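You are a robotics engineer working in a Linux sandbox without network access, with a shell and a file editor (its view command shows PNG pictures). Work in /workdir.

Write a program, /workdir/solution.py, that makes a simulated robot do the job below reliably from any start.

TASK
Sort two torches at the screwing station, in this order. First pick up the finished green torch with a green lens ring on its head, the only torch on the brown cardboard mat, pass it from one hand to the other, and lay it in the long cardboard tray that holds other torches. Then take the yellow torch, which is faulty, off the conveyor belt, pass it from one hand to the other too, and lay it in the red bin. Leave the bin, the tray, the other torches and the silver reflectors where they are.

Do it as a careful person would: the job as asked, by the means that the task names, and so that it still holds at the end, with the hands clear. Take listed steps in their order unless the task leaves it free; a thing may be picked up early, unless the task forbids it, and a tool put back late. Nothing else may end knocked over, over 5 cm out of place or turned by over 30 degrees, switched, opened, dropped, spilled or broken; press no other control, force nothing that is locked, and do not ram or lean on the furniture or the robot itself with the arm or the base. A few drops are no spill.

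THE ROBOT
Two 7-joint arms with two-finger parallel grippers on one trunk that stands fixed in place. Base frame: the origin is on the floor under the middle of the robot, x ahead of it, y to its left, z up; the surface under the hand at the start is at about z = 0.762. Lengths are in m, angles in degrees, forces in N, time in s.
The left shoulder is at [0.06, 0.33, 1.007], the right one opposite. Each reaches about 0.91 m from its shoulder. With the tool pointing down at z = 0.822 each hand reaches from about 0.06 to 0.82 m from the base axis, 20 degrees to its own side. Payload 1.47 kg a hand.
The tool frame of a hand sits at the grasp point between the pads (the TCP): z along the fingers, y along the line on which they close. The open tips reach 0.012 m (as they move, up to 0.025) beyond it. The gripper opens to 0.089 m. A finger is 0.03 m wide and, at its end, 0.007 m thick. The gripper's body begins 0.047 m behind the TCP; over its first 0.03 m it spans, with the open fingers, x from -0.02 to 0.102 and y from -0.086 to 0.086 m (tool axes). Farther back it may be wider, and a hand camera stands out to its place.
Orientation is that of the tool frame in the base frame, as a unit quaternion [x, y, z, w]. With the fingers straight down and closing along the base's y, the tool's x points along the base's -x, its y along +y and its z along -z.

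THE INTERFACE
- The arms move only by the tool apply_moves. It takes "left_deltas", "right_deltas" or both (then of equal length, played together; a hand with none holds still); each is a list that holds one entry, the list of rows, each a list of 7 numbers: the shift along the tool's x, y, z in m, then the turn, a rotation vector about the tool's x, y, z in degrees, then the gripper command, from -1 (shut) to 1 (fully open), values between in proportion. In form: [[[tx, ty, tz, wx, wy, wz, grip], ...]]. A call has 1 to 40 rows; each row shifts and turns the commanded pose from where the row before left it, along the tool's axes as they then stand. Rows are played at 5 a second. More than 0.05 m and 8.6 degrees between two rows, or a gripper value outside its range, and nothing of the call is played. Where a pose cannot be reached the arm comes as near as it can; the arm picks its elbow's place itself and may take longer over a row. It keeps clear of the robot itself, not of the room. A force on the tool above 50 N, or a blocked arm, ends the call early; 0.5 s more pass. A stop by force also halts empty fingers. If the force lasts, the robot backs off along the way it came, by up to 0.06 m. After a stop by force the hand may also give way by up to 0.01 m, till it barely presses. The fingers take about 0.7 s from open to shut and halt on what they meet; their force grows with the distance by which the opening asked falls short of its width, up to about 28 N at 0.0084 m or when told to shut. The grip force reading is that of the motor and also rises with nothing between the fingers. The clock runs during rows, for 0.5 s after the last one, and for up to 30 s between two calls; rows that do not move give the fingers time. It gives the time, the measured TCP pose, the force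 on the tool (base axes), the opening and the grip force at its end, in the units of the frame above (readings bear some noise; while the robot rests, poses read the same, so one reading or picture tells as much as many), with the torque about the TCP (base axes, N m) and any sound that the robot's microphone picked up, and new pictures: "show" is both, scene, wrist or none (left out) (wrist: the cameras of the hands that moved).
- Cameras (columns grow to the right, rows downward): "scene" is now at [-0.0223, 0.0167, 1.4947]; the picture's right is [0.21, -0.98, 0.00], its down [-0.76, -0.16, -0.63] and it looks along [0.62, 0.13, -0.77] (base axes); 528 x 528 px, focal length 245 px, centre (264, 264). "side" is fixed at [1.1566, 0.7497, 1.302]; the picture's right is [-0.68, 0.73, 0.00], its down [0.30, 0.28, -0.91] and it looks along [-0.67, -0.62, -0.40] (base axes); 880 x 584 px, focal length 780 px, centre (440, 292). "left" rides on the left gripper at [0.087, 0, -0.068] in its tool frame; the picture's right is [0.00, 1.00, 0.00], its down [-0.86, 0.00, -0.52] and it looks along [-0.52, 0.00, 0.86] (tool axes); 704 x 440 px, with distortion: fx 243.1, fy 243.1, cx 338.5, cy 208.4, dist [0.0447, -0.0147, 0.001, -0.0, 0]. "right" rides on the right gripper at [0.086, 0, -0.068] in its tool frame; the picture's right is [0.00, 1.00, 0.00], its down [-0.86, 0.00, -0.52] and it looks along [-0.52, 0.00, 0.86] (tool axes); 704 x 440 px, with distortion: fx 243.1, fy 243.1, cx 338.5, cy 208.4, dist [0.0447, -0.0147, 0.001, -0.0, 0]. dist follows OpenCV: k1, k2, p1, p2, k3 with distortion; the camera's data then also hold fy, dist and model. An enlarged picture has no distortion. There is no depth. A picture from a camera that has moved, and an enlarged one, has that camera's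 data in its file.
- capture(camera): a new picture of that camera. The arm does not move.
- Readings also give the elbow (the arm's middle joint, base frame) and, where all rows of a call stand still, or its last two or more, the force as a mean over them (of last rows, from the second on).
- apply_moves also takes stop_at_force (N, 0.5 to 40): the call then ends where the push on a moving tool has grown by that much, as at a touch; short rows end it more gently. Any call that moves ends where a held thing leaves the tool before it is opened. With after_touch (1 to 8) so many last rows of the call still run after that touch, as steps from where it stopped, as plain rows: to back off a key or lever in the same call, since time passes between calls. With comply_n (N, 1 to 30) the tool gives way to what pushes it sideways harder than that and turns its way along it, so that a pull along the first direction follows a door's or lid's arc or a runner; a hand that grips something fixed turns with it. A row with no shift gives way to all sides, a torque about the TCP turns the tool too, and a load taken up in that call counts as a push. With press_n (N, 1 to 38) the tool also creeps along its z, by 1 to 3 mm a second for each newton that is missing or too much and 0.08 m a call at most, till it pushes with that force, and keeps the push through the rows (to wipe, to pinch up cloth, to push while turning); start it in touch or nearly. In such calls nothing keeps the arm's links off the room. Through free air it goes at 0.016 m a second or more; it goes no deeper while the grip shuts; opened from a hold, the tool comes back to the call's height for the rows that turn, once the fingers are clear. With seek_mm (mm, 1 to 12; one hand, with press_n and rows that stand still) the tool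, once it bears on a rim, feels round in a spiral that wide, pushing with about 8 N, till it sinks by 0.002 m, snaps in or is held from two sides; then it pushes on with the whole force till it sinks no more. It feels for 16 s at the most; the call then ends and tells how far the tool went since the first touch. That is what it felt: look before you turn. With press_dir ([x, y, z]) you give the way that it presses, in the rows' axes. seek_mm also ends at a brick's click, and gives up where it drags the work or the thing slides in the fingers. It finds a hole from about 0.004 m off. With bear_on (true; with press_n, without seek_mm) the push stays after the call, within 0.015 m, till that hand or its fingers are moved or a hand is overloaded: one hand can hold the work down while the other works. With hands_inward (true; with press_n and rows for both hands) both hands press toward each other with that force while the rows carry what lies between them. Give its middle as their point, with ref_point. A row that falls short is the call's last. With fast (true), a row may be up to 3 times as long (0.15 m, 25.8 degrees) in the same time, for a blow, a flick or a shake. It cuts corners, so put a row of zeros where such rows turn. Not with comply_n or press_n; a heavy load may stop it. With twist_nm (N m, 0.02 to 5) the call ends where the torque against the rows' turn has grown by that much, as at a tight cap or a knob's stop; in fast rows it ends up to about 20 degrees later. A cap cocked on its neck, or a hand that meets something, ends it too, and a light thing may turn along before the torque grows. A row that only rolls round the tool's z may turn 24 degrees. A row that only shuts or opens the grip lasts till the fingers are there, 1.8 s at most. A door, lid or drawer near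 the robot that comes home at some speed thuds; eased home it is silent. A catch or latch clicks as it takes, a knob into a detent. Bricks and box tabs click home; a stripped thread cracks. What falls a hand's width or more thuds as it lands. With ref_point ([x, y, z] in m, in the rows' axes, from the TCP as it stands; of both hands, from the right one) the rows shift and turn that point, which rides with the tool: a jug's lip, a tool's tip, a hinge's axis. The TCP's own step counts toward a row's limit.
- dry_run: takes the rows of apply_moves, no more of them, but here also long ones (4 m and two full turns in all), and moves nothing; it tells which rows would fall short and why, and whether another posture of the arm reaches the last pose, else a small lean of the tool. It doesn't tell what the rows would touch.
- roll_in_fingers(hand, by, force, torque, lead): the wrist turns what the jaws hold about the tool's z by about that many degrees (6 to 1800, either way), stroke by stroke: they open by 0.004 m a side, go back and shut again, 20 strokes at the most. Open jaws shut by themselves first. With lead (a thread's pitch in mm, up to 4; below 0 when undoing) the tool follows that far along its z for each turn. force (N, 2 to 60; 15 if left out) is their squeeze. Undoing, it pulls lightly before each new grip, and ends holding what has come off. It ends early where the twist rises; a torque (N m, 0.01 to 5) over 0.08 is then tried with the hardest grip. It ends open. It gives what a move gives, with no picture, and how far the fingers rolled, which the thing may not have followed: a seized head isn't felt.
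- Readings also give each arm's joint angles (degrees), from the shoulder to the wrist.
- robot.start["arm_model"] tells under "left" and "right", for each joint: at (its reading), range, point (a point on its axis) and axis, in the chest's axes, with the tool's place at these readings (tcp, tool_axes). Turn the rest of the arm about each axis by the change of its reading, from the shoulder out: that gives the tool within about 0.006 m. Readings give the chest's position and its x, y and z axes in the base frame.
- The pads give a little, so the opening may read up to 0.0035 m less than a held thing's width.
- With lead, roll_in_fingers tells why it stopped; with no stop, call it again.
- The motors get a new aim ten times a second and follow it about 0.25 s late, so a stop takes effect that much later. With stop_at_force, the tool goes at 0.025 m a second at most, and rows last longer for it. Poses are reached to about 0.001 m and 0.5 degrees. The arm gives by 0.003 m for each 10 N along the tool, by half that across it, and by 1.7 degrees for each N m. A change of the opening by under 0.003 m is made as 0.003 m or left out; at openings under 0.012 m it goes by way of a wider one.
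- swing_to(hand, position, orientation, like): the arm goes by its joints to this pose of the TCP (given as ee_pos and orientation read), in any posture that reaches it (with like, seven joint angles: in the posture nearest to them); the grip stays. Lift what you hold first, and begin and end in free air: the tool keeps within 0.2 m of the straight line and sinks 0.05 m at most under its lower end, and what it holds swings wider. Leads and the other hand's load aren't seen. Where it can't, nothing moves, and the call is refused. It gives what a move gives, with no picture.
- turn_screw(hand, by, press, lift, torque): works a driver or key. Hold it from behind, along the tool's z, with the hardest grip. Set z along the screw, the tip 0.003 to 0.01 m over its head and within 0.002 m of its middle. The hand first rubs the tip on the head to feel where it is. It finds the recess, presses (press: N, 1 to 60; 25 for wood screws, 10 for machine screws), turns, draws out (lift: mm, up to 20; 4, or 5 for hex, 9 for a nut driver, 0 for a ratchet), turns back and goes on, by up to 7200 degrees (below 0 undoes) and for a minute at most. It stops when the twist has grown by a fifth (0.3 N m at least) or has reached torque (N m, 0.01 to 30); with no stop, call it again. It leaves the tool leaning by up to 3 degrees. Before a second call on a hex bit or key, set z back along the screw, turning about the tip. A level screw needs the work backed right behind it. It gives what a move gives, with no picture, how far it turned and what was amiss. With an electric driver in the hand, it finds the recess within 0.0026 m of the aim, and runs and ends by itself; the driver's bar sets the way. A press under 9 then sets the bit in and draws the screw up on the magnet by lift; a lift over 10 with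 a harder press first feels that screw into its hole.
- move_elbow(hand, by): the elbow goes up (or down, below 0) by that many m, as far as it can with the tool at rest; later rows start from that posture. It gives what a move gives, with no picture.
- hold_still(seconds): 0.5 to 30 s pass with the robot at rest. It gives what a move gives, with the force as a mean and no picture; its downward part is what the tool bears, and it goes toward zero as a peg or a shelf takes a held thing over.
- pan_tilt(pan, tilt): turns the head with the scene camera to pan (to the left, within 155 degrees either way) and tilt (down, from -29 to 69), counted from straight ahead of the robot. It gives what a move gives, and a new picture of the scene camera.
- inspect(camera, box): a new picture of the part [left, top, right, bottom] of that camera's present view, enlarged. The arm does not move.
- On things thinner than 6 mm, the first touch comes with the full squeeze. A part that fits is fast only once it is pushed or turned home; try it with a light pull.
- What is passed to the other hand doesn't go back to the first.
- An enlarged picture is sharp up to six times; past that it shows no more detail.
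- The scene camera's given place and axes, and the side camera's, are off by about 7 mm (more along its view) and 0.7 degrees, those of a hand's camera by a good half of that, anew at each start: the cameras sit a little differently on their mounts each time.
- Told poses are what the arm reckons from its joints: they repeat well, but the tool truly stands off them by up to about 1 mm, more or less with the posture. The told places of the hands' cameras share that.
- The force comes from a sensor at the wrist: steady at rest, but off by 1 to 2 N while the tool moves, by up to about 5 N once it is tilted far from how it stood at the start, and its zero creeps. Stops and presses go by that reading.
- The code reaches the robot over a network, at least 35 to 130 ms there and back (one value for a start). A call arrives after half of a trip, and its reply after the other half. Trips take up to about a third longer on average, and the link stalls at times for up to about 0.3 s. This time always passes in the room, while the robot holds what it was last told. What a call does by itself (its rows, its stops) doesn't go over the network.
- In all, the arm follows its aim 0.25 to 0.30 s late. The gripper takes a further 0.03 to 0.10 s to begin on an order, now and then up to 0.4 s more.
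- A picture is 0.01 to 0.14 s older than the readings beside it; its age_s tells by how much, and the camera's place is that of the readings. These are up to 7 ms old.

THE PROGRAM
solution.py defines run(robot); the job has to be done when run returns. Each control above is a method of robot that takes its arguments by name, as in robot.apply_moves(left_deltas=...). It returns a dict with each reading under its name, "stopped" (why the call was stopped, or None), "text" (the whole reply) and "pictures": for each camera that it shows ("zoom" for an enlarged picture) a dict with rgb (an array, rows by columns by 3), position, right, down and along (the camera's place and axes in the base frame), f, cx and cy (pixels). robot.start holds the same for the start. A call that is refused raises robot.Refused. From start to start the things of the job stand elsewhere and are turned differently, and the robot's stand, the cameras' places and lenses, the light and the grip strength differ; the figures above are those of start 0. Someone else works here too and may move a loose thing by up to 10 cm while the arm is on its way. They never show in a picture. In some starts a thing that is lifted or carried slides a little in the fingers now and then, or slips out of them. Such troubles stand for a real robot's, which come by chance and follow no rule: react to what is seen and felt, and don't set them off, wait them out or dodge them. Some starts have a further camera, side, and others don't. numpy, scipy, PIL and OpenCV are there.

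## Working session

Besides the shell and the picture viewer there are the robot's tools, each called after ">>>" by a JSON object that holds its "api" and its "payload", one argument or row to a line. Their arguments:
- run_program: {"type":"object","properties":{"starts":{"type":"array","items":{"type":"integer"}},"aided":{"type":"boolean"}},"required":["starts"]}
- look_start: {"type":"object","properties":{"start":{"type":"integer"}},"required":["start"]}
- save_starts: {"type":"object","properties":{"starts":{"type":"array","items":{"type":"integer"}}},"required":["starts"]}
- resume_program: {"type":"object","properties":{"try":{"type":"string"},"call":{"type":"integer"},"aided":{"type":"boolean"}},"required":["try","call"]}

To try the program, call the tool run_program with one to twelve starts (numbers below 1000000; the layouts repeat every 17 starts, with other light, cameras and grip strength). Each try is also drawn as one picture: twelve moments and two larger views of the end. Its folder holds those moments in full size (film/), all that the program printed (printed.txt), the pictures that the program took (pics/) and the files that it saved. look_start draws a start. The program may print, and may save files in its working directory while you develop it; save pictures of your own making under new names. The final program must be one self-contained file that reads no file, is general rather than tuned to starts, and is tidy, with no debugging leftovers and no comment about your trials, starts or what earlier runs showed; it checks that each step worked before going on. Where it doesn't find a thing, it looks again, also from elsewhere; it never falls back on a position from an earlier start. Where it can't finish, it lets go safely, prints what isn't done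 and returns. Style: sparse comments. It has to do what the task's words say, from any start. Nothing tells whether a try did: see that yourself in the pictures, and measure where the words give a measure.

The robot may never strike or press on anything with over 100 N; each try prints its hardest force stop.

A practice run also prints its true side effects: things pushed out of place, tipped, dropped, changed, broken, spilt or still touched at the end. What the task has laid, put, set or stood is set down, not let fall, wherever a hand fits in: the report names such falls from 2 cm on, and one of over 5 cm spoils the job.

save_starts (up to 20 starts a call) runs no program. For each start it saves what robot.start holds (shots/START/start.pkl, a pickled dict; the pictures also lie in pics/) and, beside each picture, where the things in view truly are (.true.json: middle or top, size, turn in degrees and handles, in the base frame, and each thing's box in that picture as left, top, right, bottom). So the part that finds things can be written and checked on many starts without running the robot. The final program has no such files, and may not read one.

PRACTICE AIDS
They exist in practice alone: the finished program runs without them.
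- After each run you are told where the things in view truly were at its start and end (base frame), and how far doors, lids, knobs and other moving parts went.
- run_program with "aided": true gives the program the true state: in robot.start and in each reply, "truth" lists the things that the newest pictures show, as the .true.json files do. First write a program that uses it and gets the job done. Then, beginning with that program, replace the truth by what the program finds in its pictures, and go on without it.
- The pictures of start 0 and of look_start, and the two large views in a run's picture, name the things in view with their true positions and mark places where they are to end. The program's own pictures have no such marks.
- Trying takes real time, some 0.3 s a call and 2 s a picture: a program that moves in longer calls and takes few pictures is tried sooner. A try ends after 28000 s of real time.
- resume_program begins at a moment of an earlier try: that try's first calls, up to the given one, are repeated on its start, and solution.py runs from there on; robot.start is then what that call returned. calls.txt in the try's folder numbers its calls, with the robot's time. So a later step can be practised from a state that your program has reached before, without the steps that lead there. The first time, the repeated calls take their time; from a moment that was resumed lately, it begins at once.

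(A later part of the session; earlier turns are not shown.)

>>> {"api": "run_program", "payload": {
  "starts": [1,16,9,10],
  "aided": true
}}

```text
start 1: the program ran to its end; ended at 108 s after 76 calls; force stops 0; side effects: none; picture: runs/007_start1/film.png
truly, at the start (base frame, m): green-ringed torch middle [0.424, -0.085, 0.785], turned -90.0 degrees; cardboard tray top [0.379, 0.275, 0.765], turned 97.0 degrees; unscrewed torch middle [0.777, 0.006, 0.781], turned -83.0 degrees; red reject bin top [0.397, -0.236, 0.765], turned -86.0 degrees; reflector middle [0.613, -0.258, 0.771], turned -68.0 degrees; feeder power switch middle [0.571, -0.457, 0.904], turned to 12.0 degrees (shut -12.0, open 12.0); screwed torch middle [0.402, 0.11, 0.787], turned 97.0 degrees; reflector middle [0.307, 0.095, 0.822], turned 169.0 degrees; screwed torch middle [0.379, 0.158, 0.787], turned -83.0 degrees; screw feeder middle [0.508, -0.408, 0.832], turned -94.0 degrees; screw middle [0.433, -0.401, 0.849], turned -94.0 degrees; screw middle [0.428, -0.401, 0.849], turned -94.0 degrees; screwed torch middle [0.396, 0.224, 0.787], turned -83.0 degrees; lens ring middle [0.504, -0.085, 0.793], turned -90.0 degrees; screw middle [0.522, -0.441, 0.84], turned -118.0 degrees; fitted reflector middle [0.491, -0.085, 0.788], turned -90.0 degrees
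truly, at the end (base frame, m): green-ringed torch middle [0.369, 0.361, 0.787], turned 98.0 degrees; cardboard tray top [0.379, 0.275, 0.765], turned 97.0 degrees; unscrewed torch middle [0.398, -0.235, 0.789], turned 94.0 degrees; red reject bin top [0.397, -0.236, 0.765], turned -86.0 degrees; torch switch middle [0.42, -0.234, 0.809], slid to -0.0 (shut 0.0, open 0.005); screwed torch middle [0.396, 0.224, 0.787], turned -83.0 degrees; torch plug slider middle [0.335, -0.239, 0.795], slid to 0.0 (shut 0.0, open 0.016); reject bin middle [0.397, -0.236, 0.792], turned -86.0 degrees; screwed torch middle [0.379, 0.158, 0.787], turned -83.0 degrees; reflector middle [0.307, 0.095, 0.822], turned 169.0 degrees; cardboard tray middle [0.379, 0.275, 0.794], turned 97.0 degrees; reflector middle [0.295, 0.218, 0.794], turned -152.0 degrees; reflector middle [0.299, 0.178, 0.797], turned 147.0 degrees; screwed torch middle [0.402, 0.109, 0.787], turned 97.0 degrees; lens ring middle [0.449, 0.371, 0.795], turned 98.0 degrees; fitted reflector middle [0.435, 0.37, 0.79], turned 92.0 degrees
truly, parts that move: feeder power switch turns from -12 (shut) to 12 (open) degrees: 12 at the start, 12 to 12 on the way, 12 at the end; screwdriver bit turns from 0 (shut) to 360 (open) degrees: -0 at the start, -0 to -0 on the way, -0 at the end; green-ringed torch plug slider slides from 0 (shut) to 16 (open) mm: 0 at the start, 0 to 0 on the way, 0 at the end; green-ringed torch switch slides from 0 (shut) to 5 (open) mm: 0 at the start, 0 to 0 on the way, -0 at the end; screwdriver lever turns from 0 (shut) to 4 (open) degrees: -0 at the start, -0 to -0 on the way, -0 at the end; torch plug slider slides from 0 (shut) to 16 (open) mm: 0 at the start, 0 to 0 on the way, 0 at the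 end; torch switch slides from 0 (shut) to 5 (open) mm: 0 at the start, 0 to 0 on the way, -0 at the end
  POSTURE 19 right [-83.  80.  90. 147.  21.  28. -18.] [0.1489, -0.609, 1.0579]
  POSTURE 27 right [-83.  80.  90. 147.  21.  28. -18.] [0.1479, -0.6099, 1.0561]
  POSTURE 53 right [-102.   77.   87.  135.   16.   52.  -15.] [0.05, -0.6211, 1.0703]
  POSTURE 56 right [-93.  80.  88. 142.  20.  35. -18.] [0.0969, -0.621, 1.058]
  POSTURE 59 right [-84.  81.  89. 143.  22.  25. -19.] [0.143, -0.6123, 1.0512]
  POSTURE 60 right [-84.  81.  89. 143.  22.  25. -19.] [0.1418, -0.613, 1.051]
calls 76 pics 33 t 107.5

start 16: the program ran to its end; ended at 103 s after 76 calls; force stops 0; side effects: none; picture: runs/007_start16/film.png
truly, at the start (base frame, m): green-ringed torch middle [0.424, -0.035, 0.785], turned -90.0 degrees; cardboard tray top [0.355, 0.275, 0.766], turned 90.0 degrees; unscrewed torch middle [0.777, 0.056, 0.781], turned -83.0 degrees; red reject bin top [0.411, -0.171, 0.765], turned 104.0 degrees; reject bin middle [0.411, -0.171, 0.792], turned 104.0 degrees; lens ring middle [0.504, -0.035, 0.793], turned -90.0 degrees; fitted reflector middle [0.491, -0.035, 0.788], turned -90.0 degrees; reflector middle [0.262, 0.105, 0.824], turned 162.0 degrees; screw feeder middle [0.508, -0.358, 0.832], turned -94.0 degrees; screwdriver bit middle [0.343, -0.315, 0.781], turned to -0.0 degrees (shut 0.0, open 360.0); feeder power switch middle [0.571, -0.407, 0.904], turned to 12.0 degrees (shut -12.0, open 12.0); screwed torch middle [0.358, 0.108, 0.789], turned 90.0 degrees; screwed torch middle [0.342, 0.159, 0.788], turned -89.0 degrees; reflector middle [0.613, -0.208, 0.771], turned -68.0 degrees; reflector middle [0.264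, 0.188, 0.799], turned 143.0 degrees; screwed torch middle [0.366, 0.222, 0.788], turned -89.0 degrees
truly, at the end (base frame, m): green-ringed torch middle [0.355, 0.363, 0.788], turned 90.0 degrees; cardboard tray top [0.355, 0.275, 0.766], turned 90.0 degrees; unscrewed torch middle [0.411, -0.169, 0.789], turned 104.0 degrees; red reject bin top [0.411, -0.171, 0.765], turned 104.0 degrees; torch switch middle [0.432, -0.164, 0.809], slid to -0.0 (shut 0.0, open 0.005); torch plug slider middle [0.35, -0.184, 0.795], slid to 0.0 (shut 0.0, open 0.016); screwed torch middle [0.366, 0.222, 0.788], turned -89.0 degrees; reject bin middle [0.411, -0.171, 0.792], turned 104.0 degrees; feeder power switch middle [0.571, -0.407, 0.904], turned to 12.0 degrees (shut -12.0, open 12.0); screwed torch middle [0.342, 0.159, 0.788], turned -89.0 degrees; screw middle [0.519, -0.38, 0.84], turned -133.0 degrees; cardboard tray middle [0.355, 0.275, 0.795], turned 90.0 degrees; screw feeder middle [0.508, -0.358, 0.832], turned -94.0 degrees; screw middle [0.534, -0.382, 0.84], turned 121.0 degrees; screw middle [0.527, -0.385, 0.84], turned -174.0 degrees; screwed torch middle [0.358, 0.108, 0.789], turned 90.0 degrees
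truly, parts that move: screwdriver bit turns from 0 (shut) to 360 (open) degrees: -0 at the start, -0 to -0 on the way, -0 at the end; feeder power switch turns from -12 (shut) to 12 (open) degrees: 12 at the start, 12 to 12 on the way, 12 at the end; green-ringed torch plug slider slides from 0 (shut) to 16 (open) mm: 0 at the start, 0 to 0 on the way, 0 at the end; green-ringed torch switch slides from 0 (shut) to 5 (open) mm: 0 at the start, 0 to 0 on the way, -0 at the end; screwdriver lever turns from 0 (shut) to 4 (open) degrees: -0 at the start, -0 to -0 on the way, -0 at the end; torch plug slider slides from 0 (shut) to 16 (open) mm: 0 at the start, 0 to 0 on the way, 0 at the end; torch switch slides from 0 (shut) to 5 (open) mm: 0 at the start, 0 to 0 on the way, -0 at the end
calls 76 pics 33 t 102.6

start 9: the program ran to its end; ended at 104 s after 76 calls; force stops 0; side effects: none; picture: runs/007_start9/film.png
truly, at the start (base frame, m): green-ringed torch middle [0.474, -0.035, 0.785], turned -90.0 degrees; cardboard tray top [0.448, 0.249, 0.766], turned -89.0 degrees; unscrewed torch middle [0.827, 0.056, 0.781], turned -83.0 degrees; red reject bin top [0.417, -0.164, 0.765], turned -84.0 degrees; reject bin middle [0.417, -0.164, 0.792], turned -84.0 degrees; screwdriver bit middle [0.393, -0.315, 0.781], turned to -0.0 degrees (shut 0.0, open 360.0); fitted reflector middle [0.541, -0.035, 0.788], turned -90.0 degrees; lens ring middle [0.554, -0.035, 0.793], turned -90.0 degrees; screw feeder middle [0.558, -0.358, 0.832], turned -94.0 degrees; screwed torch middle [0.436, 0.302, 0.787], turned 92.0 degrees; cardboard tray middle [0.448, 0.249, 0.795], turned -89.0 degrees; feeder power switch middle [0.621, -0.407,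 0.904], turned to 12.0 degrees (shut -12.0, open 12.0); reflector middle [0.538, 0.3, 0.796], turned 17.0 degrees; reflector middle [0.663, -0.208, 0.771], turned -68.0 degrees; reflector middle [0.538, 0.339, 0.8], turned -32.0 degrees; screwed torch middle [0.459, 0.366, 0.787], turned 92.0 degrees
truly, at the end (base frame, m): green-ringed torch middle [0.451, 0.16, 0.789], turned 92.0 degrees; cardboard tray top [0.448, 0.249, 0.766], turned -89.0 degrees; unscrewed torch middle [0.417, -0.164, 0.789], turned 96.0 degrees; red reject bin top [0.417, -0.164, 0.765], turned -84.0 degrees; torch switch middle [0.439, -0.162, 0.809], slid to 0.0 (shut 0.0, open 0.005); green-ringed torch switch middle [0.472, 0.161, 0.81], slid to -0.0 (shut 0.0, open 0.005); green-ringed torch plug slider middle [0.388, 0.158, 0.795], slid to 0.0 (shut 0.0, open 0.016); torch plug slider middle [0.355, -0.171, 0.795], slid to 0.0 (shut 0.0, open 0.016); cardboard tray middle [0.448, 0.249, 0.795], turned -89.0 degrees; reject bin middle [0.417, -0.164, 0.792], turned -84.0 degrees; screwed torch middle [0.436, 0.302, 0.787], turned 92.0 degrees; fitted reflector middle [0.517, 0.163, 0.791], turned 86.0 degrees; lens ring middle [0.531, 0.162, 0.796], turned 92.0 degrees; screwdriver bit middle [0.393, -0.315, 0.781], turned to -0.0 degrees (shut 0.0, open 360.0); reflector middle [0.538, 0.3, 0.797], turned 17.0 degrees; reflector middle [0.538, 0.339, 0.8], turned -32.0 degrees
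truly, parts that move: screwdriver bit turns from 0 (shut) to 360 (open) degrees: -0 at the start, -0 to -0 on the way, -0 at the end; feeder power switch turns from -12 (shut) to 12 (open) degrees: 12 at the start, 12 to 12 on the way, 12 at the end; screwdriver lever turns from 0 (shut) to 4 (open) degrees: -0 at the start, -0 to -0 on the way, -0 at the end; green-ringed torch plug slider slides from 0 (shut) to 16 (open) mm: 0 at the start, 0 to 0 on the way, 0 at the end; green-ringed torch switch slides from 0 (shut) to 5 (open) mm: -0 at the start, -0 to -0 on the way, -0 at the end; torch plug slider slides from 0 (shut) to 16 (open) mm: 0 at the start, 0 to 0 on the way, 0 at the end; torch switch slides from 0 (shut) to 5 (open) mm: 0 at the start, 0 to 0 on the way, 0 at the end
    find yellow torch True [0.826 0.057 0.785] yaw 7 err [-1.  1.  4.] -0.2 share (np.float64(1.0), 100)
calls 76 pics 33 t 103.6

start 10: the program ran to its end; ended at 104 s after 76 calls; force stops 0; side effects: none; picture: runs/007_start10/film.png
truly, at the start (base frame, m): green-ringed torch middle [0.424, -0.035, 0.785], turned -90.0 degrees; cardboard tray top [0.398, 0.249, 0.766], turned -89.0 degrees; unscrewed torch middle [0.777, 0.056, 0.781], turned -83.0 degrees; red reject bin top [0.449, -0.163, 0.765], turned 99.0 degrees; reject bin middle [0.449, -0.163, 0.792], turned 99.0 degrees; screw feeder middle [0.508, -0.358, 0.832], turned -94.0 degrees; feeder power switch middle [0.571, -0.407, 0.904], turned to 12.0 degrees (shut -12.0, open 12.0); screwdriver bit middle [0.343, -0.315, 0.781], turned to -0.0 degrees (shut 0.0, open 360.0); reflector middle [0.613, -0.208, 0.771], turned -68.0 degrees; lens ring middle [0.504, -0.035, 0.793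], turned -90.0 degrees; fitted reflector middle [0.491, -0.035, 0.788], turned -90.0 degrees; cardboard tray middle [0.398, 0.249, 0.795], turned -89.0 degrees; reflector middle [0.488, 0.3, 0.796], turned 17.0 degrees; screwed torch middle [0.386, 0.302, 0.787], turned 92.0 degrees; screwdriver lever middle [0.364, -0.446, 0.799], turned to -0.0 degrees (shut 0.0, open 4.0); reflector middle [0.488, 0.339, 0.8], turned -32.0 degrees
truly, at the end (base frame, m): green-ringed torch middle [0.401, 0.16, 0.789], turned 91.0 degrees; cardboard tray top [0.398, 0.249, 0.766], turned -89.0 degrees; unscrewed torch middle [0.45, -0.162, 0.789], turned 99.0 degrees; red reject bin top [0.449, -0.163, 0.765], turned 99.0 degrees; green-ringed torch switch middle [0.423, 0.161, 0.81], slid to -0.0 (shut 0.0, open 0.005); torch switch middle [0.472, -0.158, 0.809], slid to -0.0 (shut 0.0, open 0.005); torch plug slider middle [0.388, -0.172, 0.795], slid to 0.0 (shut 0.0, open 0.016); lens ring middle [0.482, 0.162, 0.796], turned 91.0 degrees; fitted reflector middle [0.468, 0.163, 0.791], turned 86.0 degrees; reflector middle [0.488, 0.3, 0.797], turned 17.0 degrees; cardboard tray middle [0.398, 0.249, 0.795], turned -89.0 degrees; green-ringed torch plug slider middle [0.338, 0.159, 0.795], slid to 0.0 (shut 0.0, open 0.016); screwed torch middle [0.386, 0.302, 0.787], turned 92.0 degrees; feeder power switch middle [0.571, -0.407, 0.904], turned to 12.0 degrees (shut -12.0, open 12.0); reject bin middle [0.449, -0.163, 0.792], turned 99.0 degrees; screw middle [0.519, -0.38, 0.84], turned -133.0 degrees
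truly, parts that move: feeder power switch turns from -12 (shut) to 12 (open) degrees: 12 at the start, 12 to 12 on the way, 12 at the end; screwdriver bit turns from 0 (shut) to 360 (open) degrees: -0 at the start, -0 to -0 on the way, -0 at the end; screwdriver lever turns from 0 (shut) to 4 (open) degrees: -0 at the start, -0 to -0 on the way, -0 at the end; green-ringed torch plug slider slides from 0 (shut) to 16 (open) mm: 0 at the start, 0 to 0 on the way, 0 at the end; green-ringed torch switch slides from 0 (shut) to 5 (open) mm: -0 at the start, -0 to -0 on the way, -0 at the end; torch plug slider slides from 0 (shut) to 16 (open) mm: 0 at the start, 0 to 0 on the way, 0 at the end; torch switch slides from 0 (shut) to 5 (open) mm: 0 at the start, 0 to 0 on the way, -0 at the end
calls 76 pics 33 t 103.6
```

```bash
cd /workdir; cat runs/007_start1/log.txt | cut -c1-200; for s in 16 9 10; do echo == $s; grep -E "stock|follow|find|hold " runs/007_start$s/log.txt | cut -c1-150; done
```

```text
#1 pic 0 left run/run/survey/prepare
#2 pic 1 right run/run/survey/prepare
#3 t=6.0 24 l [0.42  0.221 1.06 ] [  8 -30   9 133   1  66  16] w 0.0888 F [-0.5, -0.4, -0.2] 
#3 t=6.0 24 r [ 0.42 -0.22  1.06] [-131   32  157  132  -19   69   34] w 0.0888 F [-0.3, -0.4, 0.2] 
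#4 pic 2 left run/run/survey/prepare
#5 pic 3 right run/run/survey/prepare
#6 pic 4 scene <module>/run/run/survey
    find tray True [0.377 0.268 0.762] yaw -173 err [-2. -7.] 0.2 share (np.float64(0.9801980198019802), 101)
#7 pic 5 left run/run/survey
    follow tray True [0.38  0.272 0.762] yaw -173 err [ 1. -3.] 0.4 share (np.float64(0.736318407960199), 201)
    stock 0.032000000000000195
    find red bin True [ 0.399 -0.247  0.762] yaw 3 err [  2. -11.] -0.6 share (np.float64(0.9090909090909091), 55)
#8 pic 6 right run/run/survey
    follow red bin True [ 0.398 -0.235  0.762] yaw 3 err [1. 1.] -0.5 share (np.float64(1.0), 116)
#9 pic 7 scene run/run/sort/locate
    find green torch True [ 0.424 -0.093  0.786] yaw 0 err [ 0. -8.  1.] 0.4 share (np.float64(1.0), 40)
#10 t=10.8 7 r [ 0.364 -0.093  0.969] [-107   30  155  147  -38   52   70] w 0.0888 F [0.8, -0.5, 0.0] 
#11 pic 8 right sort/look_over/still_there
    follow green torch True [ 0.424 -0.083  0.787] yaw -0 err [-0.  2.  2.] -0.2 share (np.float64(1.0), 105)
#12 t=13.5 7 r [ 0.379 -0.084  0.866] [-95   6 132 139  -6  45  42] w 0.06 F [-0.1, -0.2, -0.2] 
#13 pic 9 right sort/pick/still_there
    follow green torch True [ 0.424 -0.084  0.787] yaw -0 err [-0.  1.  2.] -0.2 share (np.float64(1.0), 139)
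#14 t=14.6 1 r [ 0.378 -0.084  0.855] [-94   4 132 140  -5  42  42] w 0.06 F [-0.4, -0.3, 0.1] 
#15 t=17.9 13 r [ 0.378 -0.083  0.794] [-94  -9 132 143  12  32  29] w 0.06 F [-0.3, 0.0, 0.1] 
#16 pic 10 right run/sort/pick
#17 t=20.0 1 r [ 0.378 -0.083  0.794] [-94  -9 132 142  13  32  28] w 0.0413 F [0.0, 0.1, 0.3] 
#18 t=22.1 7 r [ 0.377 -0.084  0.95 ] [-97  16 138 132 -12  61  48] w 0.0413 F [-0.5, -0.3, -1.5] 
#19 t=25.9 16 l [0.48  0.087 0.99 ] [ 22  13 -24 132  92  95 -54] w 0.0701 F [-2.1, 1.6, 0.1] 
#19 t=25.9 16 r [ 0.44  -0.092  0.99 ] [-83  80  90 147  21  28 -18] w 0.0413 F [-0.1, 0.1, -2.4] 
  POSTURE 19 right [-83.  80.  90. 147.  21.  28. -18.] [0.1489, -0.609, 1.0579]
#20 pic 11 right hand_over/measure_hold
#21 pic 12 left hand_over/measure_hold
    hold right [-44.809  12.944  -5.608   1.   ] [ 0.484 -0.083  0.991] yaw -5 err [-1.  1.  1.] 67.6
#22 t=27.8 4 l [ 0.499 -0.017  0.991] [ 30  21 -19 121 100  91 -51] w 0.0701 F [-2.4, 1.9, 0.3] 
#23 pic 13 right hand_over/measure_hold
#24 pic 14 left hand_over/measure_hold
    hold right [-44.552  13.117  -5.994   1.   ] [ 0.484 -0.084  0.99 ] yaw -6 err [-1. -0.  1.] -79.8
#25 t=31.2 12 l [ 0.492 -0.073  0.99 ] [ 34  22 -15 119 104  84 -50] w 0.0701 F [-1.8, 1.5, 0.1] 
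#26 t=33.1 1 l [ 0.493 -0.073  0.99 ] [ 34  22 -15 118 104  85 -50] w 0.0429 F [-2.8, 1.6, 0.8] 
#27 t=34.4 1 r [ 0.44  -0.093  0.99 ] [-83  80  90 147  21  28 -18] w 0.0696 F [-0.5, -0.1, -0.7] 
  POSTURE 27 right [-83.  80.  90. 147.  21.  28. -18.] [0.1479, -0.6099, 1.0561]
#28 t=38.1 15 r [ 0.42  -0.22   1.061] [-131   32  157  132  -20   69   34] w 0.0696 F [-0.1, 0.1, -0.2] 
#29 t=41.7 14 l [0.373 0.36  0.95 ] [  5 -34  -9 151  -6  58   7] w 0.0429 F [-0.1, -0.2, 0.2] 
#30 pic 15 left hover/measure_hold
    hold left [ 6.914 12.851 -1.864  1.   ] [0.368 0.359 0.937] yaw 7 err [-0.  0. -1.] -0.8
#31 pic 16 left sort/lay/hover
    follow tray True [0.38  0.274 0.762] yaw -172 err [ 1. -1.] 0.6 share (np.float64(0.8056537102473498), 283)
    stock 0.024000000000000188
#32 t=43.1 1 l [0.374 0.362 0.911] [  4 -30 -10 154  -6  52   7] w 0.0429 F [0.2, 0.0, 0.0] 
#33 pic 17 left hover/measure_hold
    hold left [ 6.742 13.21  -1.853  1.   ] [0.368 0.362 0.897] yaw 8 err [-1.  1. -1.] -0.3
#34 pic 18 left sort/lay/hover
    follow tray True [0.38  0.274 0.762] yaw -172 err [ 1. -1.] 0.6 share (np.float64(0.8931623931623932), 234)
    stock 0.020000000000000184
#35 t=44.4 1 l [0.374 0.362 0.882] [  4 -26 -10 157  -7  46   7] w 0.0429 F [0.3, 0.0, 0.0] 
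#36 t=49.0 21 l [0.376 0.362 0.8  ] [  5 -12 -12 163  -6  25   6] w 0.0429 F [0.0, 0.3, 0.8] stopped in row 20 (left hand): the force on the tool changed by as much as was asked; the commanded pose no
#37 t=50.1 hold_still l [0.375 0.362 0.8  ] [  5 -12 -12 162  -6  26   6] w 0.0429 F [0.2, 0.4, 0.6] 
#37 t=50.1 hold_still r [ 0.42  -0.219  1.061] [-131   32  157  132  -20   69   34] w 0.0696 F [0.0, 0.1, 0.1] 
#38 t=51.2 1 l [0.375 0.362 0.799] [  5 -11 -12 162  -4  26   5] w 0.0552 F [0.2, -0.1, 0.2] 
#39 t=53.3 7 l [0.375 0.36  0.95 ] [  4 -32  -9 150  -5  60   6] w 0.0552 F [0.1, -0.1, -0.2] 
#40 t=55.2 4 l [0.348 0.361 0.97 ] [  4 -49  -9 158  -8  58   0] w 0.0888 F [-0.1, -0.1, -0.2] 
#41 pic 19 left sort/look_over/still_there
    follow green torch True [0.369 0.36  0.793] yaw 8 err [ 0. -1.  6.] -0.2 share (np.float64(0.9545454545454546), 110)
#42 t=57.6 7 l [0.421 0.22  1.06 ] [ 11 -30   6 132   0  65  17] w 0.0888 F [0.0, -0.3, -0.3] 
#43 pic 20 scene run/run/sort/locate
    find yellow torch True [0.782 0.001 0.783] yaw 7 err [ 5. -5.  2.] -0.4 share (np.float64(1.0), 26)
#44 t=61.5 12 l [0.722 0.001 0.97 ] [ 22  43  12  62 -22  58  39] w 0.0888 F [-0.6, -0.4, -0.2] 
#45 pic 21 left sort/look_over/still_there
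    follow yellow torch True [0.777 0.006 0.784] yaw 7 err [-0. -0.  3.] -0.2 share (np.float64(1.0), 102)
#46 t=63.0 3 l [ 0.728 -0.001  0.864] [ 24  51   8  65 -23  50  48] w 0.06 F [-1.1, -0.8, 0.8] 
#47 pic 22 left sort/pick/still_there
    follow yellow torch True [0.776 0.007 0.781] yaw 7 err [-1.  1.  0.] -0.1 share (np.float64(1.0), 171)
#48 t=64.0 1 l [0.728 0.002 0.851] [ 24  52   8  64 -23  50  48] w 0.06 F [-0.6, -0.4, -0.4] 
#49 t=67.1 12 l [0.728 0.    0.793] [ 25  57   6  65 -24  44  50] w 0.06 F [-0.4, -0.5, 0.2] 
#50 pic 23 left run/sort/pick
#51 t=69.2 1 l [0.728 0.    0.793] [ 25  57   6  66 -24  44  50] w 0.0416 F [-0.6, -0.1, -0.4] 
#52 t=71.4 7 l [ 0.727 -0.     0.95 ] [ 25  48   8  55 -20  62  44] w 0.0416 F [-0.5, -0.5, -1.0] 
#53 t=76.6 22 l [ 0.441 -0.093  0.989] [ 11  10  20 135 121  66 -62] w 0.0416 F [-2.3, 1.5, -0.9] 
#53 t=76.6 22 r [ 0.48  -0.272  0.99 ] [-102   77   87  135   16   52  -15] w 0.0696 F [0.1, 0.1, -0.8] 
  POSTURE 53 right [-102.   77.   87.  135.   16.   52.  -15.] [0.05, -0.6211, 1.0703]
#54 pic 24 left hand_over/measure_hold
#55 pic 25 right hand_over/measure_hold
    hold left [-44.649  16.672  15.728   1.   ] [ 0.487 -0.116  0.989] yaw -8 err [ 0. -1.  1.] -77.1
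#56 t=78.2 3 r [ 0.487 -0.184  0.99 ] [-93  80  88 142  20  35 -18] w 0.0696 F [0.5, 0.2, -0.6] 
  POSTURE 56 right [-93.  80.  88. 142.  20.  35. -18.] [0.0969, -0.621, 1.058]
#57 pic 26 left hand_over/measure_hold
#58 pic 27 right hand_over/measure_hold
    hold left [-43.914  17.144  15.364   1.   ] [ 0.486 -0.116  0.989] yaw -8 err [-1. -1.  1.] -81.7
#59 t=81.7 12 r [ 0.493 -0.129  0.989] [-84  81  89 143  22  25 -19] w 0.0696 F [0.2, 0.6, -1.1] 
  POSTURE 59 right [-84.  81.  89. 143.  22.  25. -19.] [0.143, -0.6123, 1.0512]
#60 t=83.5 1 r [ 0.492 -0.129  0.989] [-84  81  89 143  22  25 -19] w 0.0432 F [-0.1, 0.6, -0.5] 
  POSTURE 60 right [-84.  81.  89. 143.  22.  25. -19.] [0.1418, -0.613, 1.051]
#61 t=84.8 1 l [ 0.441 -0.093  0.988] [ 11  10  20 135 121  66 -63] w 0.0701 F [-2.3, 1.2, 0.0] 
#62 t=88.7 15 l [0.421 0.22  1.06 ] [-19 -35  29 132  16  68   3] w 0.0701 F [0.0, -0.4, 0.1] 
#63 t=92.2 14 r [ 0.406 -0.235  0.951] [-128   29  147  144  -20   58   29] w 0.0432 F [-0.2, 0.1, -0.1] 
#64 pic 28 right hover/measure_hold
    hold right [ 8.472 14.572 -1.439  1.   ] [ 0.398 -0.235  0.936] yaw 3 err [-1. -0. -1.] 0.3
#65 pic 29 right sort/lay/hover
    follow red bin True [ 0.397 -0.235  0.762] yaw 4 err [0. 1.] -0.2 share (np.float64(1.0), 51)
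#66 t=93.5 1 r [ 0.404 -0.235  0.913] [-127   25  145  147  -19   52   27] w 0.0432 F [-0.3, 0.2, 0.1] 
#67 pic 30 right hover/measure_hold
    hold right [ 8.647 14.398 -1.65   1.   ] [ 0.396 -0.235  0.898] yaw 4 err [-1.  1. -2.] -0.1
#68 pic 31 right sort/lay/hover
    follow red bin True [ 0.397 -0.236  0.762] yaw 4 err [0. 0.] -0.4 share (np.float64(1.0), 81)
#69 t=94.8 1 r [ 0.406 -0.235  0.883] [-126   21  142  149  -19   46   27] w 0.0432 F [-0.1, 0.2, -0.1] 
#70 t=99.2 21 r [ 0.405 -0.234  0.803] [-121    6  135  154  -11   27   20] w 0.0432 F [0.6, 0.3, 0.5] stopped in row 19 (right hand): the force on the tool changed by as much as was asked; the comman
#71 t=100.3 hold_still l [0.421 0.22  1.06 ] [-19 -35  29 132  16  68   3] w 0.0701 F [-0.3, -0.3, 0.0] 
#71 t=100.3 hold_still r [ 0.405 -0.234  0.803] [-121    6  135  154  -11   27   20] w 0.0432 F [0.3, 0.3, -0.1] 
#72 t=101.4 1 r [ 0.405 -0.235  0.803] [-121    6  135  154  -11   27   20] w 0.0552 F [-0.1, -0.2, -0.1] 
#73 t=103.4 6 r [ 0.405 -0.235  0.95 ] [-126   28  145  143  -19   60   28] w 0.0552 F [0.0, 0.2, -0.2] 
#74 t=105.5 5 r [ 0.338 -0.235  0.97 ] [-134   58  161  163  -34   58   48] w 0.0888 F [0.5, -0.1, -0.4] 
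#75 pic 32 right sort/look_over/still_there
    follow yellow torch True [ 0.398 -0.234  0.788] yaw 3 err [ 0.  1. -1.] -0.8 share (np.float64(0.9514563106796117), 103)
#76 t=107.5 6 r [ 0.42  -0.219  1.06 ] [-125   34  152  131  -22   70   36] w 0.0888 F [0.0, 0.1, -0.5] 
== 16
    find tray True [0.367 0.277 0.762] yaw -180 err [12.  2.] 0.5 share (np.float64(0.8241758241758241), 91)
    follow tray True [0.355 0.277 0.762] yaw -180 err [-0.  2.] 0.4 share (np.float64(0.7228260869565217), 184)
    stock 0.032000000000000195
    find red bin True [ 0.422 -0.171  0.762] yaw -165 err [11.  0.] 0.5 share (np.float64(1.0), 47)
    follow red bin True [ 0.411 -0.168  0.762] yaw -166 err [0. 3.] 0.3 share (np.float64(1.0), 122)
    find green torch True [ 0.434 -0.033  0.786] yaw 0 err [10.  2.  1.] 0.3 share (np.float64(1.0), 35)
    follow green torch True [ 0.423 -0.032  0.787] yaw -0 err [-1.  3.  2.] -0.1 share (np.float64(1.0), 107)
    follow green torch True [ 0.423 -0.034  0.787] yaw -0 err [-1.  1.  2.] -0.4 share (np.float64(1.0), 142)
    hold right [-48.033  10.911  -0.928   1.   ] [ 0.489 -0.023  0.991] yaw -1 err [ 2. -1.  1.] -8.2
    hold right [-46.113  11.548  -1.354   1.   ] [ 0.486 -0.023  0.99 ] yaw -2 err [ 0. -1.  0.] -7.6
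    hold left [ 8.99  11.721 -1.56   1.   ] [0.354 0.364 0.937] yaw 0 err [-2.  0. -2.] -0.7
    follow tray True [0.354 0.276 0.762] yaw -180 err [-1.  1.] 0.4 share (np.float64(0.7943262411347518), 282)
    stock 0.024000000000000188
    hold left [ 9.04  11.844 -1.713  1.   ] [0.353 0.365 0.898] yaw 0 err [-2.  1. -2.] -0.5
    follow tray True [0.354 0.276 0.762] yaw -180 err [-1.  1.] 0.4 share (np.float64(0.9008264462809917), 242)
    stock 0.020000000000000184
    follow green torch True [0.355 0.365 0.792] yaw 0 err [-0.  2.  4.] 0.2 share (np.float64(0.9541284403669725), 109)
    find yellow torch True [0.798 0.059 0.784] yaw 8 err [21.  3.  3.] 0.8 share (np.float64(0.9583333333333334), 24)
    follow yellow torch True [0.777 0.058 0.783] yaw 7 err [-0.  2.  2.] -0.4 share (np.float64(1.0), 97)
    follow yellow torch True [0.776 0.058 0.782] yaw 7 err [-1.  2.  1.] -0.4 share (np.float64(1.0), 156)
    hold left [-45.997  15.574  13.741   1.   ] [ 0.487 -0.054  0.991] yaw -9 err [-0. -1.  1.] 88.0
    hold left [-45.436  15.363  13.274   1.   ] [ 0.485 -0.054  0.99 ] yaw -9 err [-1. -1.  0.] -82.6
    hold right [ 7.584 14.557 -0.945  1.   ] [ 0.412 -0.168  0.936] yaw 14 err [-1. -0. -1.] 0.1
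    follow red bin True [ 0.411 -0.169  0.762] yaw -166 err [-0.  2.] 0.1 share (np.float64(1.0), 51)
    hold right [ 7.934 14.452 -1.103  1.   ] [ 0.411 -0.17   0.898] yaw 14 err [-0. -1. -1.] 0.3
    follow red bin True [ 0.411 -0.17   0.762] yaw -166 err [-0.  1.] 0.0 share (np.float64(1.0), 84)
    follow yellow torch True [ 0.411 -0.167  0.789] yaw 13 err [-0.  2.  0.] -0.5 share (np.float64(0.9528301886792453), 106)
== 9
    find tray True [0.453 0.23  0.762] yaw 1 err [  5. -19.] 0.3 share (np.float64(0.7045454545454546), 88)
    follow tray True [0.449 0.25  0.762] yaw 2 err [1. 1.] 0.7 share (np.float64(0.6694214876033058), 242)
    stock 0.02800000000000019
    find red bin True [ 0.42  -0.18   0.762] yaw 5 err [  3. -16.] -0.8 share (np.float64(0.8958333333333334), 48)
    follow red bin True [ 0.417 -0.164  0.762] yaw 6 err [ 0. -0.] -0.1 share (np.float64(1.0), 121)
    find green torch True [ 0.477 -0.051  0.786] yaw -1 err [  3. -16.   1.] -0.5 share (np.float64(1.0), 34)
    follow green torch True [ 0.474 -0.034  0.786] yaw 0 err [-0.  1.  1.] 0.2 share (np.float64(1.0), 105)
    follow green torch True [ 0.473 -0.035  0.786] yaw 0 err [-1.  0.  1.] 0.1 share (np.float64(1.0), 144)
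    hold right [-45.981  14.855  -6.318   1.   ] [ 0.524 -0.041  0.992] yaw -7 err [-0.  1.  0.] -43.6
    hold right [-47.587  16.672  -7.843   1.   ] [ 0.524 -0.04   0.991] yaw -8 err [1. 2. 0.] -41.1
    hold left [ 9.139 14.747 -3.743  1.   ] [0.452 0.161 0.936] yaw 1 err [-0. -0. -1.] 0.5
    follow tray True [0.449 0.248 0.762] yaw 2 err [ 1. -1.] 0.6 share (np.float64(0.6798418972332015), 253)
    stock 0.024000000000000188
    hold left [ 9.563 15.478 -3.767  1.   ] [0.451 0.161 0.897] yaw 1 err [ 0. -0. -1.] 0.5
    follow tray True [0.449 0.248 0.762] yaw 2 err [ 1. -1.] 0.6 share (np.float64(0.6063348416289592), 221)
    stock 0.024000000000000188
    follow green torch True [0.451 0.161 0.793] yaw 2 err [-0.  1.  4.] 0.0 share (np.float64(0.9545454545454546), 110)
    find yellow torch True [0.822 0.037 0.785] yaw 5 err [ -5. -19.   4.] -1.5 share (np.float64(0.9583333333333334), 24)
    find yellow torch True [0.826 0.057 0.785] yaw 7 err [-1.  1.  4.] -0.2 share (np.float64(1.0), 100)
    follow yellow torch True [0.826 0.057 0.785] yaw 7 err [-1.  1.  4.] -0.2 share (np.float64(1.0), 100)
    follow yellow torch True [0.827 0.057 0.782] yaw 7 err [0. 1. 1.] -0.2 share (np.float64(1.0), 158)
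    hold left [-43.308  19.033  21.32    1.   ] [ 0.523 -0.078  0.99 ] yaw -11 err [-0. -2.  0.] 49.6
    hold left [-42.071  19.804  20.747   1.   ] [ 0.522 -0.078  0.989] yaw -11 err [-1. -2.  0.] 80.0
    hold right [ 9.109 17.456 -0.823  1.   ] [ 0.418 -0.165  0.933] yaw 7 err [-0.  0. -2.] 0.5
    follow red bin True [ 0.417 -0.165  0.762] yaw 6 err [-0. -1.] 0.3 share (np.float64(1.0), 54)
    hold right [ 9.106 17.22  -0.872  1.   ] [ 0.416 -0.166  0.898] yaw 7 err [-1.  0. -2.] 0.5
    follow red bin True [ 0.417 -0.164  0.762] yaw 6 err [ 0. -0.] 0.1 share (np.float64(1.0), 80)
    follow yellow torch True [ 0.418 -0.163  0.787] yaw 6 err [ 1.  1. -2.] 0.0 share (np.float64(0.9514563106796117), 103)
== 10
    find tray True [0.409 0.258 0.762] yaw 2 err [11.  9.] 0.7 share (np.float64(0.6979166666666666), 96)
    follow tray True [0.397 0.25  0.762] yaw 1 err [-1.  1.] 0.4 share (np.float64(0.69377990430622), 209)
    stock 0.032000000000000195
    find red bin True [ 0.461 -0.158  0.762] yaw -171 err [12.  5.] 0.4 share (np.float64(1.0), 48)
    follow red bin True [ 0.449 -0.162  0.762] yaw -171 err [0. 1.] -0.2 share (np.float64(1.0), 128)
    find green torch True [ 0.436 -0.028  0.786] yaw 0 err [12.  7.  1.] 0.2 share (np.float64(1.0), 38)
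    follow green torch True [ 0.423 -0.034  0.786] yaw -0 err [-1.  1.  1.] -0.1 share (np.float64(1.0), 104)
    follow green torch True [ 0.423 -0.035  0.786] yaw -0 err [-1.  0.  1.] -0.2 share (np.float64(1.0), 146)
    hold right [-45.66   12.36   -1.021   1.   ] [ 0.486 -0.017  0.991] yaw -1 err [-0.  0.  1.] -40.0
    hold right [-44.135  12.098  -0.524   1.   ] [ 0.484 -0.016  0.99 ] yaw -0 err [-2.  1.  0.] -33.4
    hold left [ 5.821 11.886  0.764  1.   ] [0.4   0.161 0.939] yaw 2 err [-1.  1. -0.] 0.6
    follow tray True [0.397 0.248 0.762] yaw 1 err [-1. -1.] 0.5 share (np.float64(0.6893939393939394), 264)
    stock 0.024000000000000188
    hold left [ 5.884 11.82   0.673  1.   ] [0.399 0.161 0.898] yaw 2 err [-1.  1. -0.] 0.6
    follow tray True [0.397 0.249 0.762] yaw 1 err [-1.  0.] 0.5 share (np.float64(0.6157407407407407), 216)
    stock 0.024000000000000188
    follow green torch True [0.4   0.162 0.791] yaw 1 err [-1.  2.  2.] 0.3 share (np.float64(0.9553571428571429), 112)
    find yellow torch True [0.788 0.064 0.786] yaw 7 err [11.  8.  5.] 0.4 share (np.float64(1.0), 27)
    follow yellow torch True [0.776 0.058 0.784] yaw 7 err [-1.  2.  3.] -0.5 share (np.float64(1.0), 103)
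    follow yellow torch True [0.775 0.057 0.783] yaw 7 err [-2.  1.  2.] -0.4 share (np.float64(1.0), 152)
    hold left [-45.631  14.123  11.232   1.   ] [ 0.487 -0.046  0.989] yaw -6 err [-1. -0.  1.] 55.9
    hold left [-45.064  14.432  11.209   1.   ] [ 0.486 -0.047  0.989] yaw -6 err [-2. -1.  1.] 53.8
    hold right [ 7.311 14.121 -0.668  1.   ] [ 0.449 -0.164  0.936] yaw 9 err [-1. -1. -1.] 0.1
    follow red bin True [ 0.449 -0.163  0.762] yaw -171 err [-0.  0.] -0.2 share (np.float64(1.0), 55)
    hold right [ 8.15  14.587 -0.731  1.   ] [ 0.448 -0.163  0.898] yaw 9 err [-1. -0. -1.] -0.4
    follow red bin True [ 0.449 -0.162  0.762] yaw -171 err [-0.  1.] -0.4 share (np.float64(1.0), 84)
    follow yellow torch True [ 0.45  -0.161  0.788] yaw 9 err [-0.  1. -1.] -0.2 share (np.float64(0.9519230769230769), 104)
```

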